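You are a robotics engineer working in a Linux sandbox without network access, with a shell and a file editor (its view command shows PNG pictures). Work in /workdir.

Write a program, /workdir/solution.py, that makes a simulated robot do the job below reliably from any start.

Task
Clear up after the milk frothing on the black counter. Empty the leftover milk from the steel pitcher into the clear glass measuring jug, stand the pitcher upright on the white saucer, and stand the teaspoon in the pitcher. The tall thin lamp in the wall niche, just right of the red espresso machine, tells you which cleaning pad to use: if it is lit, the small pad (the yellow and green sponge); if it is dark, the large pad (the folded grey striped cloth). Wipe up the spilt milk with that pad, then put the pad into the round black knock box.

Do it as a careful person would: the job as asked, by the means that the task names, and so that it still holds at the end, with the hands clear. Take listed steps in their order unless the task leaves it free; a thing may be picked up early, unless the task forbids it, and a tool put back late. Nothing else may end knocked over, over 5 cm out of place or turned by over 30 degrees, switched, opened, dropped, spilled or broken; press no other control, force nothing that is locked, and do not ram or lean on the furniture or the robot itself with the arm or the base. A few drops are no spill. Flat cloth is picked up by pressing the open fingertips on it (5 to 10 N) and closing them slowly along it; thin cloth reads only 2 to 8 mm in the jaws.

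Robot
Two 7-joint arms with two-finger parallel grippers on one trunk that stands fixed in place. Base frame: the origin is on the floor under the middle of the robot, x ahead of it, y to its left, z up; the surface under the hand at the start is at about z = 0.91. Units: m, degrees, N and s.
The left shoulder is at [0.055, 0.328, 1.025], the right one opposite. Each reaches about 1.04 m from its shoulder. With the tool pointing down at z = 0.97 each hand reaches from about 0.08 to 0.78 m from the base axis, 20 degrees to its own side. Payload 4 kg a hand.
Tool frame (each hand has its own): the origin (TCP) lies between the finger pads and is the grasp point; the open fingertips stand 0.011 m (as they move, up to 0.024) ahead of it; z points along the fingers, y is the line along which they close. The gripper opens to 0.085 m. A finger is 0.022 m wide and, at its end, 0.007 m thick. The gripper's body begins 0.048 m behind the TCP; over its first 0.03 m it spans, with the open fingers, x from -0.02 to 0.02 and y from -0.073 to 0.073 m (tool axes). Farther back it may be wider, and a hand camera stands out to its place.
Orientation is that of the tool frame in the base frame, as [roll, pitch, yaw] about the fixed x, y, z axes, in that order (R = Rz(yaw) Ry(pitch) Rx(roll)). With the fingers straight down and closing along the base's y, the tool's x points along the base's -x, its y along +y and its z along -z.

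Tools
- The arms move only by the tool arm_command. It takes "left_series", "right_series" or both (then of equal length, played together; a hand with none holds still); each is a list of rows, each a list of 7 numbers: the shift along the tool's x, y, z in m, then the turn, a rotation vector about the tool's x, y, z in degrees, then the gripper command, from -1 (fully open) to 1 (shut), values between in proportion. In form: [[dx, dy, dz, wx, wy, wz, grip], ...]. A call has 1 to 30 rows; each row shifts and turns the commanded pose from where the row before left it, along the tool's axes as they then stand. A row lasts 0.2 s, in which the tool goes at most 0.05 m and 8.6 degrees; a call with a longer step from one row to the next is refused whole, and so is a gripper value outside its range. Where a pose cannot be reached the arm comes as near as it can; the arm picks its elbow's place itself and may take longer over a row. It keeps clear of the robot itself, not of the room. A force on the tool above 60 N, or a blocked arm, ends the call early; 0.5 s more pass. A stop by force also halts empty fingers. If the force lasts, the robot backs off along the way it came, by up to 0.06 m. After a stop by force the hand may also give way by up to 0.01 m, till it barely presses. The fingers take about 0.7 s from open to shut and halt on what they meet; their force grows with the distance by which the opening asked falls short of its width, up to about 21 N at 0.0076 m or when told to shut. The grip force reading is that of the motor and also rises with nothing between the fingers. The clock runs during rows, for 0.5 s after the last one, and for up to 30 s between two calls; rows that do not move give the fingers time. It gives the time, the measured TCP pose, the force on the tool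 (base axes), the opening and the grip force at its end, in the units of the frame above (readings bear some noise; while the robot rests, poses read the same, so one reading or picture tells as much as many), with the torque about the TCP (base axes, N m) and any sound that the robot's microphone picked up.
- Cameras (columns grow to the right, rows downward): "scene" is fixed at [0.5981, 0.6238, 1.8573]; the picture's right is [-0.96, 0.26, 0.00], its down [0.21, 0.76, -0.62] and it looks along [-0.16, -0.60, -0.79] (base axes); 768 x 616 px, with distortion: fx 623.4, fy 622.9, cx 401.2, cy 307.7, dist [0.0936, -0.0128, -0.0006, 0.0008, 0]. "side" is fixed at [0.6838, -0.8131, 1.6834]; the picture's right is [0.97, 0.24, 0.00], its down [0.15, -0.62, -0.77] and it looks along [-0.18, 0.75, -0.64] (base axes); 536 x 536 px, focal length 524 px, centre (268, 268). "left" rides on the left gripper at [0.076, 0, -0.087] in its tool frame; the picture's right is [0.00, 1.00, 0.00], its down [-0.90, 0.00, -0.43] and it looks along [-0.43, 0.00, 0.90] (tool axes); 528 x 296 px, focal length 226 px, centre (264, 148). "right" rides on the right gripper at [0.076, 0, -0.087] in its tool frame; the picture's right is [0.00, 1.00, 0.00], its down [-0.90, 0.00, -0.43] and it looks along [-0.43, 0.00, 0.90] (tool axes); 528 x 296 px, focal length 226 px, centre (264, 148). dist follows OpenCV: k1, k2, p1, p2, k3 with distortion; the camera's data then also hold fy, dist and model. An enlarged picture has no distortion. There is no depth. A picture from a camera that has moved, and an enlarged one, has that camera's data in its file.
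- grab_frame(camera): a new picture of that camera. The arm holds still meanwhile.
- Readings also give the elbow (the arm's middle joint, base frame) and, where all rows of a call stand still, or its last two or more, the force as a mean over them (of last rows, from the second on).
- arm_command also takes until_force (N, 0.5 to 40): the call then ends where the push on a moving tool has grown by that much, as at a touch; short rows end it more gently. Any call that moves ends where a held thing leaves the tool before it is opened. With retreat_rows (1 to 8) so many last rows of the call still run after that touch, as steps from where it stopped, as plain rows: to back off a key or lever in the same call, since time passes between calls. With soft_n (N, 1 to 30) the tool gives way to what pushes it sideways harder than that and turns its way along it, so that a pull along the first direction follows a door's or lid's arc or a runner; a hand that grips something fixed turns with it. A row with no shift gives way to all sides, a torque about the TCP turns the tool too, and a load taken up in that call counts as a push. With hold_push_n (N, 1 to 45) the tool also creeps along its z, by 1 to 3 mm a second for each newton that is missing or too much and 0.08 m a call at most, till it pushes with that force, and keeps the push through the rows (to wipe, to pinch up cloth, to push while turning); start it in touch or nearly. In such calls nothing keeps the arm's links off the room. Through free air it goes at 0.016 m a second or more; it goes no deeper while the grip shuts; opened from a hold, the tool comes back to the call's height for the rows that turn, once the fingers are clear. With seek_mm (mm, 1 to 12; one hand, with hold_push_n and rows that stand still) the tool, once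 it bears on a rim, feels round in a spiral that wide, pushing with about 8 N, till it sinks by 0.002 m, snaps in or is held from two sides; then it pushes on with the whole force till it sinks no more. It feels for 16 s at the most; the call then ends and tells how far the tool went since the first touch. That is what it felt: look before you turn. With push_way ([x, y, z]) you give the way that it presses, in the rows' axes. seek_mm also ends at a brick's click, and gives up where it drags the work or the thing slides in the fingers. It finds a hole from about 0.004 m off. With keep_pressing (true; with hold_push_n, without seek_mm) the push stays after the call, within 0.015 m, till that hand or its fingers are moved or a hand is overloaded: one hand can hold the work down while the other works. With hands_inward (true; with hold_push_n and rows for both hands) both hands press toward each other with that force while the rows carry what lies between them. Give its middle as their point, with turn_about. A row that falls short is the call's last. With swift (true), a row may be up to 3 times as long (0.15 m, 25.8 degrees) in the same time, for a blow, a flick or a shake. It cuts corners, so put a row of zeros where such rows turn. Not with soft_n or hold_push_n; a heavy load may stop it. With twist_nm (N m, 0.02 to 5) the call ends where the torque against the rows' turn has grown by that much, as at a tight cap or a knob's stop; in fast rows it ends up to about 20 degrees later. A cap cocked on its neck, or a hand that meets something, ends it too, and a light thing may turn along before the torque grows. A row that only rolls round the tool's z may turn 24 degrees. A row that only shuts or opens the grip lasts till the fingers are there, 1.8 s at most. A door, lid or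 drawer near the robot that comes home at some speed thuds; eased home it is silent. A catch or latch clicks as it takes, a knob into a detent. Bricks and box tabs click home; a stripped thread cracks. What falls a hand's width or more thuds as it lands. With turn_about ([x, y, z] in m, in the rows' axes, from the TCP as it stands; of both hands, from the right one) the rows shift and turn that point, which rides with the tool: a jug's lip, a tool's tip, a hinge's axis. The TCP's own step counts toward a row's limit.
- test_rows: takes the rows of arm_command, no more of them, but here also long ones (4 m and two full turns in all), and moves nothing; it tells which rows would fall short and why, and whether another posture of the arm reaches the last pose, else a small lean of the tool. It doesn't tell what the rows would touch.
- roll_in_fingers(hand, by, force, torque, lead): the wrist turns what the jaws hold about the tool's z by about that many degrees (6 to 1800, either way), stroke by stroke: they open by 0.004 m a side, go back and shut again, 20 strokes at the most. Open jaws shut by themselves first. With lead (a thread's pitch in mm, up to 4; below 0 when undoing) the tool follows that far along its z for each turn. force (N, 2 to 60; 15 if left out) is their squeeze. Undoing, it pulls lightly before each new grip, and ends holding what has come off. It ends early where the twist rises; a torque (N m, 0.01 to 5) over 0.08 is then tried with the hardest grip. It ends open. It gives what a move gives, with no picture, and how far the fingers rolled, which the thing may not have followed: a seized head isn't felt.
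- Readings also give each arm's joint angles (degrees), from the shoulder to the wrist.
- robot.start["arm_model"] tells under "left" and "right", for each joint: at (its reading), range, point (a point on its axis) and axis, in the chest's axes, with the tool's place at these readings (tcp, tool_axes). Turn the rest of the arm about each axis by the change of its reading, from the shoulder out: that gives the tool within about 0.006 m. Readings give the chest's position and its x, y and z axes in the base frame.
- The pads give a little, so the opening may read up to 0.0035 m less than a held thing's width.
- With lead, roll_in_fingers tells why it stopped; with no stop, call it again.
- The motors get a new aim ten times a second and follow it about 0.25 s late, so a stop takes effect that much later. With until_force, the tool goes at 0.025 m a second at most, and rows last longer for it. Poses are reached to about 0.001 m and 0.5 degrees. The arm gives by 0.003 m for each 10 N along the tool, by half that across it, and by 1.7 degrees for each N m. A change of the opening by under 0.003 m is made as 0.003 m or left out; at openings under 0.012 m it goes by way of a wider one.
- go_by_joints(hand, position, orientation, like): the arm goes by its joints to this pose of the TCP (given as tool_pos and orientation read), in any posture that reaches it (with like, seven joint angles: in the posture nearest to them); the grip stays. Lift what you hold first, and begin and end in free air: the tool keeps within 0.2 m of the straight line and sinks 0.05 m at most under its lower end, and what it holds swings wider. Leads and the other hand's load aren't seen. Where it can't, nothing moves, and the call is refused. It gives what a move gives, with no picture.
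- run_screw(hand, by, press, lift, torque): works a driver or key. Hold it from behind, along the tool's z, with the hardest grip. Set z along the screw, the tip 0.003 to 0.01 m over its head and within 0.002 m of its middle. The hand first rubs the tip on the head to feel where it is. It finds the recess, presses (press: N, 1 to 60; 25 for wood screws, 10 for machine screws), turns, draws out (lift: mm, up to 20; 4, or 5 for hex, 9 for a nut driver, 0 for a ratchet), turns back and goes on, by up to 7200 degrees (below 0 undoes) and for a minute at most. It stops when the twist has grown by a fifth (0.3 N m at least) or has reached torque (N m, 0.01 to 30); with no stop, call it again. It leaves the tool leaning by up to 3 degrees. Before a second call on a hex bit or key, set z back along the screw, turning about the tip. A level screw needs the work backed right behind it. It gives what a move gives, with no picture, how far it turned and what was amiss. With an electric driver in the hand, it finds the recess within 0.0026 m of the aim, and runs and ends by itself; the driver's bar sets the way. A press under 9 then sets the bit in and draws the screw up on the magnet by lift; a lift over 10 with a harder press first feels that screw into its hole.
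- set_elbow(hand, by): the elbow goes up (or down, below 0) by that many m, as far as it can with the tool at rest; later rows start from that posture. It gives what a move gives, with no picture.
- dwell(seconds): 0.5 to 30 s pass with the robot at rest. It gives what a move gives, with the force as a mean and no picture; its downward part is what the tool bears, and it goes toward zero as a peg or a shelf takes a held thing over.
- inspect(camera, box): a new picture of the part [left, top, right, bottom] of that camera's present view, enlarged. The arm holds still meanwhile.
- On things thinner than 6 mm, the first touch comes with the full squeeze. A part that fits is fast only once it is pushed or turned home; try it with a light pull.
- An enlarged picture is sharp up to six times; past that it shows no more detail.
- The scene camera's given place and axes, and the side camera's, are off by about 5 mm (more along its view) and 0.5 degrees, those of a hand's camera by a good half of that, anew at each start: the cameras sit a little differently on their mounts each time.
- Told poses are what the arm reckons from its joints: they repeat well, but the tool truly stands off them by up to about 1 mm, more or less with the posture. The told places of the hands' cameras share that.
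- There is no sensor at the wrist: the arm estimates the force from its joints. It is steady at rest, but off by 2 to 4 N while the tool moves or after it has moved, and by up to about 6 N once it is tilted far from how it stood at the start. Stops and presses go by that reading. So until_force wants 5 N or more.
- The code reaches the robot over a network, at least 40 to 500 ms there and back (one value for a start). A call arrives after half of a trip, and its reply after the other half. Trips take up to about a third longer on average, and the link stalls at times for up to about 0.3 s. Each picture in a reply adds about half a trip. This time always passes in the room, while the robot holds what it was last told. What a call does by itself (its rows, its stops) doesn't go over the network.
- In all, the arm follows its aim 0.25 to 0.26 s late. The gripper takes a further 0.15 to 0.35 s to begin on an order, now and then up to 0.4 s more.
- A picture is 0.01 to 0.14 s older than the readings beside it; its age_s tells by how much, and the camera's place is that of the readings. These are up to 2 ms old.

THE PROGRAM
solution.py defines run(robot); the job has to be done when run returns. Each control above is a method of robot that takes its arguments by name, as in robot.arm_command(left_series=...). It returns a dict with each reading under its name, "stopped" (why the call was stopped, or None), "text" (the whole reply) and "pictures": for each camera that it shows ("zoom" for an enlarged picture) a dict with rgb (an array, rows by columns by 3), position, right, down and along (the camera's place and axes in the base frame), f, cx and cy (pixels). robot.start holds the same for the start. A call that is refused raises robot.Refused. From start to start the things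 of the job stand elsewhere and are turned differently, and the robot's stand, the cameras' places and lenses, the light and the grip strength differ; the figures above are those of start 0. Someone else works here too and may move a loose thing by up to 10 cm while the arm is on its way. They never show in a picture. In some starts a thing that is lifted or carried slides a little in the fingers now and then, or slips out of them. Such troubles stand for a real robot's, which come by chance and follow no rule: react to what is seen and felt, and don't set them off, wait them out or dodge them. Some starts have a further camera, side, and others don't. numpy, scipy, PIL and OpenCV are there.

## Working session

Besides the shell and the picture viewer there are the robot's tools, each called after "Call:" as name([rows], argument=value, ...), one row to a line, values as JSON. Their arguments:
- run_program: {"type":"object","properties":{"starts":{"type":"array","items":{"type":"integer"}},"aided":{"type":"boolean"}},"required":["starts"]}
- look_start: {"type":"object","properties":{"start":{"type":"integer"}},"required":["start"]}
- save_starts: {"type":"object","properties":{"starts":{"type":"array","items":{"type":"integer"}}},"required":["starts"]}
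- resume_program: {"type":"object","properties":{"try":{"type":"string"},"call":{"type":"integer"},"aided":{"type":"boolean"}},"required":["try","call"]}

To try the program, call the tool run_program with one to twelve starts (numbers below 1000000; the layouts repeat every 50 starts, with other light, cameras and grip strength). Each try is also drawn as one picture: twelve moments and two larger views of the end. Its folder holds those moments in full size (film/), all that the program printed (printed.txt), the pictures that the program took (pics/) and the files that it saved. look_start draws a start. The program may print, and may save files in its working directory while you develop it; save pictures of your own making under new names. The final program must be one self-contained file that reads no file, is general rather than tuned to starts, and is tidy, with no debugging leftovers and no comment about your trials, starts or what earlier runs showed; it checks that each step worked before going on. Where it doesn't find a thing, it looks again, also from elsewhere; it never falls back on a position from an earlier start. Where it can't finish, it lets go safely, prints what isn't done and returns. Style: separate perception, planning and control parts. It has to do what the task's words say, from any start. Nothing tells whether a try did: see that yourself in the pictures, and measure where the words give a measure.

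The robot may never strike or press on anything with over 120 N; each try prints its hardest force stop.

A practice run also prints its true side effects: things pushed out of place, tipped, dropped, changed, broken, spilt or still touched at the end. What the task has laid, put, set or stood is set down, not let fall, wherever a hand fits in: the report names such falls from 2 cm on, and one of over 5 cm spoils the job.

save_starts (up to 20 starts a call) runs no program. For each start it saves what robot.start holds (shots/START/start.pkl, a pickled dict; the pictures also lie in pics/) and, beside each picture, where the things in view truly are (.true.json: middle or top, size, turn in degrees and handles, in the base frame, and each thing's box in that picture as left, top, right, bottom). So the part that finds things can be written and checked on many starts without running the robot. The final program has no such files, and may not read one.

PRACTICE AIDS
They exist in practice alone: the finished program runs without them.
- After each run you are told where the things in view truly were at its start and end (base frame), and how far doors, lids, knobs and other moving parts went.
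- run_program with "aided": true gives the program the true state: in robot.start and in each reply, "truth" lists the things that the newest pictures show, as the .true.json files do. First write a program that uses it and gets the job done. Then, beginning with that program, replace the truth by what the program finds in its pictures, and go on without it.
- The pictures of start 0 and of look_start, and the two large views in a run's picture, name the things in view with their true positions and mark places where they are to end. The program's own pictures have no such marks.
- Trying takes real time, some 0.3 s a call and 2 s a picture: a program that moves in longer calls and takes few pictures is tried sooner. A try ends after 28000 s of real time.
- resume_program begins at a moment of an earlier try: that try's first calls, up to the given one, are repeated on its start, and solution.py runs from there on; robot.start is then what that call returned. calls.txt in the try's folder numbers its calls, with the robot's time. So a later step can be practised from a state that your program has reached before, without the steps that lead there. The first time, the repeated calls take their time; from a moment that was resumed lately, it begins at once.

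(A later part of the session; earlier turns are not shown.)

```bash
cd /workdir; ls -la . src dev; wc -l src/*.py
```

```text
.:
total 1456
drwxr-xr-x  8 agent agent    4096 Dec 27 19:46 .
drwxr-xr-x 22 root  root     4096 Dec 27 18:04 ..
drwxr-xr-x  2 agent agent    4096 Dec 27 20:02 dev
-rw-r--r--  1 agent agent 1425241 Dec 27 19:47 log.pkl
drwxr-xr-x  2 agent agent    4096 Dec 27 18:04 pics
drwxr-xr-x 26 agent agent    4096 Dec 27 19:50 runs
drwxr-xr-x 42 agent agent    4096 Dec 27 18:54 shots
-rw-r--r--  1 agent agent   26218 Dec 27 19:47 solution.py
drwxr-xr-x  2 agent agent    4096 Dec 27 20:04 src
drwxr-xr-x  3 agent agent    4096 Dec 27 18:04 start0

dev:
total 3892
drwxr-xr-x 2 agent agent    4096 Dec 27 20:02 .
drwxr-xr-x 8 agent agent    4096 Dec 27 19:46 ..
-rw-r--r-- 1 agent agent    1929 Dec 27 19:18 e1.py
-rw-r--r-- 1 agent agent    1186 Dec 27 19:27 e2.py
-rw-r--r-- 1 agent agent     845 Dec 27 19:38 e3.py
-rw-r--r-- 1 agent agent    1125 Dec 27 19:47 e4.py
-rwxr-xr-x 1 agent agent     152 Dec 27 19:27 exp.sh
-rw-r--r-- 1 agent agent      14 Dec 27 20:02 exp_head.py
-rw-r--r-- 1 agent agent    2620 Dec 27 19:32 exp_lib.py
-rw-r--r-- 1 agent agent    1673 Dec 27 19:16 fake.py
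-rw-r--r-- 1 agent agent    1207 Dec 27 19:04 kin.py
-rw-r--r-- 1 agent agent    3148 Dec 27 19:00 lib0.py
-rw-r--r-- 1 agent agent 3922151 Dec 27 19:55 m.png
-rw-r--r-- 1 agent agent     721 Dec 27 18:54 mont.py
-rw-r--r-- 1 agent agent    2113 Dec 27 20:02 per.py
-rw-r--r-- 1 agent agent    1553 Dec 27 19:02 u.py

src:
total 68
drwxr-xr-x 2 agent agent 4096 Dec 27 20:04 .
drwxr-xr-x 8 agent agent 4096 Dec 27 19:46 ..
-rw-r--r-- 1 agent agent 1137 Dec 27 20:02 00_head.py
-rw-r--r-- 1 agent agent 2953 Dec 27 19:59 10_geometry.py
-rw-r--r-- 1 agent agent 9224 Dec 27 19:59 20_views.py
-rw-r--r-- 1 agent agent 9376 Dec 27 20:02 25_finding.py
-rw-r--r-- 1 agent agent 8274 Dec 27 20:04 40_kinematics.py
-rw-r--r-- 1 agent agent 6527 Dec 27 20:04 45_planner.py
-rw-r--r-- 1 agent agent 4258 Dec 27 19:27 60_control.py
   31 src/00_head.py
   78 src/10_geometry.py
  177 src/20_views.py
  191 src/25_finding.py
  159 src/40_kinematics.py
  132 src/45_planner.py
  105 src/60_control.py
  873 total
```

```bash
cd /workdir; cat src/00_head.py src/10_geometry.py src/20_views.py
```

```text
"""Clears up after the milk frothing.

The parts, in order: geometry, perception (pictures, finding things, keeping track of them),
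planning (the arms, the choice of motions, the ways to do each step), control, and the job itself.
Lengths are in metres and angles in degrees, except for joint angles, which are in radians.
"""

import copy
import functools
import itertools
from dataclasses import dataclass, replace

import cv2
import numpy as np
from scipy import ndimage
from scipy.spatial.transform import Rotation

# The room
TOP = 0.91                                      # height of the counter
WORK_AREA = ((0.24, -0.66), (0.86, 0.60))       # corners of the part of it that is searched
LAMP_NICHE = np.array([1.15, 0.66, 1.2])        # about where to look for the lamp

# The robot
SIDES = ("left", "right")
FULL_OPENING = 0.085
JOINT_MARGIN = 5                                # degrees kept from the ends of the joints
WRIST_SPAN = (0.26, 0.728)                      # least and greatest distance from shoulder to wrist
MAX_ROWS = 30
BRISK, GENTLE, CREEP = (0.045, 8), (0.02, 4), (0.004, 2)    # metres and degrees in a row


# ---------------------------------------------------------------- geometry

def shift(x=0.0, y=0.0, z=0.0):
    pose = np.eye(4)
    pose[:3, 3] = x, y, z
    return pose


def turn(axis, degrees):
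    pose = np.eye(4)
    pose[:3, :3] = Rotation.from_euler(axis, degrees, degrees=True).as_matrix()
    return pose


def placed(pose, points):
    """Points given in the pose's own axes, in the axes that the pose is given in."""
    return np.asarray(points, float) @ pose[:3, :3].T + pose[:3, 3]


def unit(heading):
    return np.array([np.cos(np.radians(heading)), np.sin(np.radians(heading))])


def heading_of(vector):
    return float(np.degrees(np.arctan2(vector[1], vector[0])))


def wrapped(degrees):
    return (degrees + 180.0) % 360.0 - 180.0


def distance(a, b):
    return float(np.hypot(a[0] - b[0], a[1] - b[1]))


def arc(radius, start=0, end=360, centre=(0, 0)):
    """Points on a circle, or on an ellipse where the radius is a pair."""
    return np.array([centre + np.multiply(radius, unit(angle)) for angle in np.linspace(start, end, 49)])


def tool_pose(point, heading, descent, camera_ahead=True):
    """The fingers point along `heading`, `descent` degrees below level, and close along a level line.

    The hand's camera is on the upper (far) side of the fingers, or else on the lower (near) side.
    """
    return shift(*point) @ turn("z", heading) @ turn("y", 90 + descent) @ turn("z", 180 if camera_ahead else 0)


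def between(start, end, fractions):
    """Poses on the straight way from one pose to another."""
    swing = Rotation.from_matrix(start[:3, :3].T @ end[:3, :3]).as_rotvec()
    fractions = np.asarray(fractions, float)[:, None]
    poses = np.tile(np.eye(4), (len(fractions), 1, 1))
    poses[:, :3, :3] = start[:3, :3] @ Rotation.from_rotvec(fractions * swing).as_matrix()
    poses[:, :3, 3] = start[:3, 3] + fractions * (end[:3, 3] - start[:3, 3])
    return list(poses)


def separation(start, end):
    """How far two poses are apart, in metres and in degrees."""
    cosine = (np.trace(start[:3, :3].T @ end[:3, :3]) - 1) / 2
    return np.linalg.norm(end[:3, 3] - start[:3, 3]), np.degrees(np.arccos(np.clip(cosine, -1, 1)))


def subdivided(waypoints, step, swing, eased=False):
    """Poses along the waypoints, at most `step` metres and `swing` degrees apart, without the first."""
    gaps = [separation(a, b) for a, b in zip(waypoints, waypoints[1:])]
    marks = np.cumsum([0] + [max(way / step, angle / swing, 1e-9) for way, angle in gaps])
    ramp = 2 if eased else 0
    count = max(1, int(np.ceil(marks[-1])) + ramp)
    pace = np.minimum(ramp + 1, np.minimum(np.arange(count) + 1, count - np.arange(count)))
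    poses = []
    for mark in np.cumsum(pace) / pace.sum() * marks[-1]:
        leg = min(np.searchsorted(marks, mark) - 1, len(gaps) - 1)
        poses += between(waypoints[leg], waypoints[leg + 1], [(mark - marks[leg]) / (marks[leg + 1] - marks[leg])])
    return poses


# ---------------------------------------------------------------- perception: pictures and cameras

class Grid:
    """Cells over a part of the counter; the columns run along x and the rows along y."""

    def __init__(self, low, high, step):
        self.low, self.step = np.array(low, float), step
        self.x, self.y = np.meshgrid(*(np.arange(a, b + step / 2, step) for a, b in zip(low, high)))

    @classmethod
    def around(cls, centre, reach, step):
        return cls(np.array(centre[:2]) - reach, np.array(centre[:2]) + reach, step)

    def points(self, height):
        return np.stack([self.x, self.y, np.full_like(self.x, height)], -1)

    def place(self, cells):
        return self.low + self.step * np.asarray(cells, float)


class View:
    """A picture, the pose of its camera, and the parts of it that the robot does not hide."""

    def __init__(self, camera, picture, mount, limbs):
        self.camera, self.rgb = camera, picture["rgb"]
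        self.told = shift(*picture["position"])
        axes = np.array([picture[name] for name in ("right", "down", "along")]).T
        self.told[:3, :3] = Rotation.from_matrix(axes).as_matrix()
        self.pose = self.told @ mount
        self.focal = np.array([picture["f"], picture.get("fy", picture["f"])])
        self.centre = np.array([picture["cx"], picture["cy"]])
        self.distortion = picture.get("dist", np.zeros(5))
        self.size = np.array(self.rgb.shape[1::-1])
        self.clear = np.ones(self.rgb.shape[:2], np.uint8)
        for limb in limbs:
            self.hide_limb(limb)

    def counter_level(self):
        """How bright the bare counter comes out."""
        rgb, seen = self.sample(Grid(*WORK_AREA, 0.01).points(TOP), 0.0)
        return max(float(np.percentile(rgb.max(-1)[seen], 35)), 0.04) if seen.any() else 0.2

    def project(self, points):
        """The pixels at which points appear, and their depths."""
        local = (np.asarray(points, float) - self.pose[:3, 3]) @ self.pose[:3, :3]
        depth = local[..., 2]
        x, y = (np.clip(local[..., axis] / np.maximum(depth, 0.01), -1.6, 1.6) for axis in (0, 1))
        if np.any(self.distortion):
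            k1, k2, p1, p2, k3 = self.distortion
            r2 = np.minimum(x * x + y * y, 2.0)
            radial = 1 + r2 * (k1 + r2 * (k2 + r2 * k3))
            x, y = x * radial + 2 * p1 * x * y + p2 * (r2 + 2 * x * x), y * radial + p1 * (r2 + 2 * y * y) + 2 * p2 * x * y
        return np.stack([x, y], -1) * self.focal + self.centre, depth

    def hide(self, corners):
        """Marks what lies behind the convex body with these corners."""
        cv2.fillConvexPoly(self.clear, cv2.convexHull(self.project(corners)[0].astype(np.int32)), 0)

    def hide_limb(self, balls):
        outlines = []
        for *centre, radius in balls:
            sight = centre - self.pose[:3, 3]
            if sight @ self.pose[:3, 2] > radius:
                outlines.append(centre + 1.1 * radius * arc(1)[::4] @ np.linalg.svd(sight[None])[2][1:])
        for pair in zip(outlines, outlines[1:] or outlines):
            self.hide(np.vstack(pair))

    def without(self, cylinders):
        """The same view with upright cylinders (x, y, radius, top) hidden as well."""
        view = copy.copy(self)
        view.clear = self.clear.copy()
        for x, y, radius, top in cylinders:
            view.hide([(*point, height) for point in arc(radius, centre=(x, y))[::3] for height in (TOP, top)])
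        return view

    def sample(self, points, step):
        """The colours at a grid of points that lie `step` apart, and where they are in sight."""
        pixels, depth = self.project(points)
        pixels = (pixels - 0.5).astype(np.float32)
        fineness = step * self.focal[0] / max(np.median(depth), 0.1)
        rgb = self.rgb.astype(np.float32) / 255
        if fineness > 1.2:
            rgb = cv2.GaussianBlur(rgb, (0, 0), 0.4 * fineness)
        seen = cv2.remap(self.clear, pixels, None, cv2.INTER_NEAREST) * (depth > 0.03)
        return cv2.remap(rgb, pixels, None, cv2.INTER_LINEAR, borderMode=cv2.BORDER_REPLICATE), seen > 0

    def sight_of(self, point, reach):
        """The share of a level disc round a point that is in sight."""
        disc = Grid.around(point, reach, reach / 3).points(point[2])
        pixels, depth = self.project(disc)
        seen = cv2.remap(self.clear, pixels.astype(np.float32), None, cv2.INTER_NEAREST) * (depth > 0.03)
        return float(seen[np.linalg.norm(disc - point, axis=-1) <= reach].mean())

    def box_round(self, point, reach):
        """The part of the picture that shows a ball round a point, or None where that is most of it."""
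        pixel, depth = self.project(point)
        half = max(self.focal[0] * reach / max(depth, 0.01), self.size.min() / 12) * self.size / self.size.min()
        if half[0] > 0.42 * self.size[0]:
            return None
        pixel = np.clip(pixel, half, self.size - half)
        return np.r_[pixel - half, pixel + half].clip(0, np.tile(self.size, 2)).tolist()


def counter_pattern(view, grid):
    """The counter's mottling as a view shows it from above, and where it shows."""
    rgb, seen = view.sample(grid.points(TOP), grid.step)
    level = np.log(rgb[..., 0] + 0.5 * rgb[..., 1] + 0.05)
    pattern = cv2.GaussianBlur(level, (0, 0), 1.0) - cv2.GaussianBlur(level, (0, 0), 4.0)
    return np.tanh(pattern / 0.12), seen


def pattern_shifts(first, second, search, half=14):
    """Cells at which two views show the same piece of pattern, and by how many cells it lies apart in them."""
    (pattern, seen), (other, other_seen), found = first, second, []
    both = cv2.erode((seen & other_seen).astype(np.uint8), np.ones((2 * half + 1,) * 2, np.uint8))
    rim = half + search
    for row, column in itertools.product(*(range(rim, size - rim, 18) for size in pattern.shape)):
        if both[row, column]:
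            piece = pattern[row - half:row + half + 1, column - half:column + half + 1]
            likeness = cv2.matchTemplate(other[row - rim:row + rim + 1, column - rim:column + rim + 1], piece, cv2.TM_CCOEFF_NORMED)
            cell, best = peak(likeness)
            if best > 0.65 and np.abs(cell - search).max() < search:
                found.append((column, row, *(cell - search)))
    return np.array(found).reshape(-1, 4)


def peak(scores):
    """The column and row of the highest score, to a fraction of a cell, and that score."""
    _, best, _, (column, row) = cv2.minMaxLoc(scores)
    return np.array([summit(scores[row], column), summit(scores[:, column], row)]), best


def summit(values, index):
    if not 0 < index < len(values) - 1:
        return float(index)
    before, middle, after = values[index - 1:index + 2]
    return index + float(np.clip((after - before) / max(2 * (2 * middle - before - after), 1e-9), -0.5, 0.5))


def mount_effect(view, points):
    """How points that a view sees on the counter shift with a shift and a turn of its camera."""
    rays, axes = points - view.pose[:3, 3], view.pose[:3, :3].T
    moves = np.concatenate([np.tile(axes, (len(rays), 1, 1)), np.cross(axes, rays[:, None])], axis=1)
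    return (moves - moves[..., 2:] * (rays / rays[:, 2:])[:, None])[..., :2].transpose(0, 2, 1)


def calibrate(views):
    """How each camera sits on its mount, such that all views agree on the counter's pattern."""
    cameras = sorted({view.camera for view in views})
    mounts = {camera: np.eye(4) for camera in cameras}
    play = np.outer([0.6 if camera in SIDES else 1.0 for camera in cameras], [0.004, 0.004, 0.008, 0.008, 0.008, 0.008]).ravel()
    errors, grid = np.zeros(len(play)), Grid((0.22, -0.75), (0.92, 0.65), 0.0025)
    for search in (14, 4):
        patterns = [counter_pattern(view, grid) for view in views]
        effects, shifts = [np.zeros((0, 2, len(play)))], [np.zeros((0, 2))]
        for (a, first), (b, second) in itertools.combinations(zip(views, patterns), 2):
            found = pattern_shifts(first, second, search)
            points = np.c_[grid.place(found[:, :2]), np.full(len(found), TOP)]
            effect = np.zeros((len(found), 2, len(cameras), 6))
            effect[:, :, cameras.index(a.camera)] += mount_effect(a, points)
            effect[:, :, cameras.index(b.camera)] -= mount_effect(b, points)
            effects.append(effect.reshape(len(found), 2, len(play)))
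            shifts.append(grid.step * found[:, 2:] + effects[-1] @ errors)
        effects, shifts = np.concatenate(effects), np.concatenate(shifts)
        for scatter in np.geomspace(search * grid.step / 2, 0.001, 10):
            weights = 1 / (1 + np.square((effects @ errors - shifts) / scatter).sum(1)) ** 2 / 0.003 ** 2
            normal = np.einsum("n,nik,nil->kl", weights, effects, effects, optimize=True) + np.diag(play ** -2.0)
            errors = np.linalg.solve(normal, np.einsum("n,nik,ni->k", weights, effects, shifts))
        for camera, error in zip(cameras, errors.reshape(-1, 6)):
            mounts[camera] = shift(*error[:3])
            mounts[camera][:3, :3] = Rotation.from_rotvec(error[3:]).as_matrix()
        for view in views:
            view.pose = view.told @ mounts[view.camera]
    return mounts
```

```bash
cd /workdir; cat src/25_finding.py
```

```text
# ---------------------------------------------------------------- perception: finding things

def oblong(length, width):
    return np.array([(1, 1), (-1, 1), (-1, -1), (1, -1), (1, 1)]) * (length / 2, width / 2)


def spouted(radius, spread, tip):
    return np.vstack([(tip, 0), arc(radius, spread, 360 - spread), (tip, 0)])


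def rails(start, end, half_width):
    return [np.array([(start, side * half_width), (end, side * half_width)]) for side in (1, -1)]


def greenness(rgb, _):
    return np.clip(((rgb[..., 1] - np.maximum(rgb[..., 0], rgb[..., 2])) / (rgb[..., 1] + 0.03) - 0.12) / 0.12, 0, 1)


def yellowness(rgb, _):
    red, green, blue = np.moveaxis(rgb, -1, 0)
    return np.clip(((green - blue) / (green + 0.1) - 0.3) / 0.1, 0, 1) * (red > green) * (red < 1.6 * green)


def lightness(rgb, counter_level):
    return np.clip((rgb.max(-1) / counter_level - 1.4) / 1.2, 0, 1)


@dataclass
class Look:
    """A thing as seen from above, in its own axes.

    `edges` are outlines by their height over its foot; `face` is a height, an outline and the tint within it.
    It looks the same again after `period` degrees, and is believed from the score `enough` on.
    """
    size: float
    period: int
    enough: float
    edges: dict
    face: tuple = None


SPOON_END = np.array([(-0.035, 0.0045), (-0.069, 0.005), (-0.069, -0.005), (-0.035, -0.0045)])
SPOON_BOWL = np.vstack([(-0.005, -0.0025), (0.022, -0.0025), arc((0.023, 0.0145), -170, 170, (0.046, 0)), (0.022, 0.0025), (-0.005, 0.0025)])
LOOKS = {
    "pitcher": Look(0.075, 360, 0.3, {0.097: [spouted(0.032, 42, 0.0395)], 0.092: rails(-0.061, -0.034, 0.0075)},
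                    (0.090, arc(0.03), lightness)),
    "jug": Look(0.095, 360, 0.15, {0.111: [spouted(0.0555, 35, 0.067)], 0.100: rails(-0.087, -0.06, 0.006), 0.002: [arc(0.042)]}),
    "knock box": Look(0.075, 180, 0.2, {0.120: [arc(0.070), arc(0.065)], 0.100: rails(-0.055, 0.055, 0.0095) * 2}),
    "saucer": Look(0.065, 0, 0.5, {0.016: [arc(0.061)]}, (0.016, arc(0.061), lightness)),
    "spoon": Look(0.075, 360, 0.3, {0.002: [SPOON_END], 0.007: rails(-0.035, -0.005, 0.0035), 0.011: [SPOON_BOWL]},
                  (0.007, np.vstack([SPOON_END, SPOON_BOWL]), lightness)),
    "sponge": Look(0.06, 180, 0.4, {0.029: [oblong(0.093, 0.063)]}, (0.029, oblong(0.093, 0.063), greenness)),
    "cloth": Look(0.075, 180, 0.4, {0.008: [oblong(0.11, 0.087)]}, (0.008, oblong(0.11, 0.087), lightness)),
}


@dataclass
class Sighting:
    """Where a thing stands: its foot's middle, the heading of its own x axis, and how well it matched."""
    place: np.ndarray
    yaw: float
    score: float

    @property
    def pose(self):
        return shift(*self.place) @ turn("z", self.yaw)


def edge_field(rgb, seen):
    """How clearly, and in which direction, an edge runs through each cell; doubled angles make it two-sided."""
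    smooth = cv2.GaussianBlur(np.sqrt(rgb), (0, 0), 0.7)
    dx, dy = cv2.Sobel(smooth, -1, 1, 0), cv2.Sobel(smooth, -1, 0, 1)
    xx, yy, xy = (cv2.transform(product, np.ones((1, 3))) for product in (dx * dx, dy * dy, dx * dy))
    return np.dstack([yy - xx, -2 * xy]) / (xx + yy + 6 * np.median((xx + yy)[seen]) + 1e-5)[..., None]


def fused(views, grid, height, measure):
    """The mean of a measure over the views that see each cell of a level plane."""
    points, total, count = grid.points(height), 0.0, 0
    for view in views:
        rgb, seen = view.sample(points, grid.step)
        if seen.any():
            total, count = total + measure(view, rgb, seen) * seen[..., None], count + seen[..., None]
    return np.float32(total / np.maximum(count, min(len(views), 1.5))) if np.any(count) else None


def templates(look, yaw, step):
    """The look drawn into cells at one heading, layer by layer; a perfect match scores 1."""
    half = int(look.size / step) + 3
    spin = turn("z", yaw)[:2, :2].T / step
    layers, length = [], 0.0
    for lines in look.edges.values():
        layer = np.zeros((2 * half + 1, 2 * half + 1, 2), np.float32)
        for line in lines:
            corners = line @ spin + half
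            marks = np.r_[0, np.cumsum(np.linalg.norm(np.diff(corners, axis=0), axis=1))]
            dense = np.array([np.interp(np.arange(0, marks[-1], 0.25), marks, axis) for axis in corners.T]).T
            doubled = 2 * np.arctan2(*np.gradient(dense, axis=0).T[::-1])
            np.add.at(layer, tuple(np.rint(dense).astype(int).T[::-1]), np.c_[np.cos(doubled), np.sin(doubled)])
            length += len(dense)
        layers.append(layer)
    layers = [layer / length for layer in layers]
    if look.face is None:
        return layers
    inside = np.zeros((2 * half + 1,) * 2, np.uint8)
    cv2.fillPoly(inside, [np.rint((look.face[1] @ spin + half) * 16).astype(np.int32)], 1, shift=4)
    band = cv2.dilate(inside, cv2.getStructuringElement(cv2.MORPH_ELLIPSE, (2 * int(0.012 / step) + 1,) * 2)) - inside
    return [0.5 * layer for layer in layers] + [np.float32(0.5 * inside / inside.sum() - 0.4 * band / band.sum())[..., None]]


def match(look, views, low, high, foot, step, yaws, taken=()):
    """The best place for a look between two corners, away from the `taken` places, or None out of sight."""
    margin = (int(look.size / step) + 3) * step
    grid = Grid(np.subtract(low, margin), np.add(high, margin), step)
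    evidence = [fused(views, grid, foot + height, lambda _, rgb, seen: edge_field(rgb, seen)) for height in look.edges]
    if look.face:
        height, _, tint = look.face
        evidence.append(fused(views, grid, foot + height, lambda view, rgb, _: tint(rgb, view.counter_level)[..., None]))
    if any(layer is None for layer in evidence):
        return None
    evidence = [cv2.GaussianBlur(layer, (0, 0), 0.6) for layer in evidence]
    peaks = []
    for yaw in yaws:
        scores = sum(cv2.matchTemplate(layer, template, cv2.TM_CCORR) for layer, template in zip(evidence, templates(look, yaw, step)))
        for place in taken:
            cv2.circle(scores, np.rint((np.array(place[:2]) - low) / step).astype(int).tolist(), int(0.06 / step), -1.0, -1)
        peaks.append(peak(scores))
    scores = np.array([score for _, score in peaks])
    best = int(scores.argmax())
    yaw = np.interp(summit(scores, best), np.arange(len(yaws)), yaws)
    return Sighting(np.r_[low + step * peaks[best][0], foot], float(wrapped(yaw)), float(scores[best]))


def search(look, views, low, high, foot=TOP, taken=()):
    """A rough sighting anywhere between two corners."""
    yaws = np.arange(0, look.period, 6 if look is LOOKS["spoon"] else 12) if look.period else [0]
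    return match(look, views, np.array(low), np.array(high), foot, 0.002, yaws, taken)


def refine(look, views, rough):
    """An exact sighting near a rough one."""
    yaws = rough.yaw + np.arange(-18, 19, 3) if look.period else [0]
    return match(look, views, rough.place[:2] - 0.01, rough.place[:2] + 0.01, rough.place[2], 0.001, yaws)


def find_milk(views, low, high):
    """The points of the counter on which milk lies, blob by blob, the largest first; None out of sight."""
    def whiteness(view, rgb, _):
        return np.clip((rgb.min(-1, keepdims=True) / view.counter_level - 2.2) / 1.0, 0, 1)

    grid = Grid(low, high, 0.002)
    white = fused(views, grid, TOP + 0.001, whiteness)
    if white is None:
        return None
    labels, count = ndimage.label(ndimage.binary_opening(white[..., 0] > 0.62))
    blobs = [np.c_[grid.x[labels == label], grid.y[labels == label]] for label in range(1, count + 1)]
    return sorted(blobs, key=len, reverse=True)


def find_machine(views):
    """The corner of the red espresso machine that points at the robot, or None."""
    def redness(_, rgb, seen):
        return ((rgb[..., :1] > 0.2) & (rgb[..., 1:2] < 0.25 * rgb[..., :1])).astype(float)

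    grid = Grid((0.4, 0.3), (0.95, 0.9), 0.004)
    red = fused(views, grid, TOP + 0.05, redness)
    if red is None:
        return None
    labels, count = ndimage.label(ndimage.binary_opening(red[..., 0] > 0.5, iterations=2))
    if count == 0:
        return None
    body = labels == np.bincount(labels[labels > 0]).argmax()
    return np.array([grid.x[body].min(), grid.y[body].min()]) if body.sum() > 400 else None


def read_lamp(view):
    """Whether the lamp is lit, or None where no tall thin pale bar shows before the orange wall."""
    ahead = np.r_[unit(heading_of(LAMP_NICHE - view.pose[:3, 3])), 0]
    wall = Grid((-0.3, -0.25), (0.3, 0.25), 0.002)
    rgb, seen = view.sample(LAMP_NICHE + wall.x[..., None] * np.cross(ahead, (0, 0, 1)) + wall.y[..., None] * (0, 0, 1), wall.step)
    red, green, blue = np.moveaxis(cv2.GaussianBlur(rgb, (0, 0), 0.8) + 0.01, -1, 0)
    orange = seen & (blue < 0.36 * red) & (green > 0.22 * red) & (green < 0.62 * red)
    pale = cv2.morphologyEx((seen & ((blue > 0.42 * red) | (green > 0.7 * red))).astype(np.uint8), cv2.MORPH_OPEN, np.ones((15, 2)))
    for rows, columns in ndimage.find_objects(ndimage.label(pale)[0]):
        height, width = (wall.step * (part.stop - part.start) for part in (rows, columns))
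        if 0.15 < height < 0.42 and 0.008 < width < 0.3 * height and orange[rows, columns.stop + 2:columns.stop + 8].sum() > 3 * height / wall.step:
            glare = (green[rows, columns] > 0.88) & (blue[rows, columns] > 0.6)
            return bool(glare.any(axis=1).mean() > 0.5)
    return None
```

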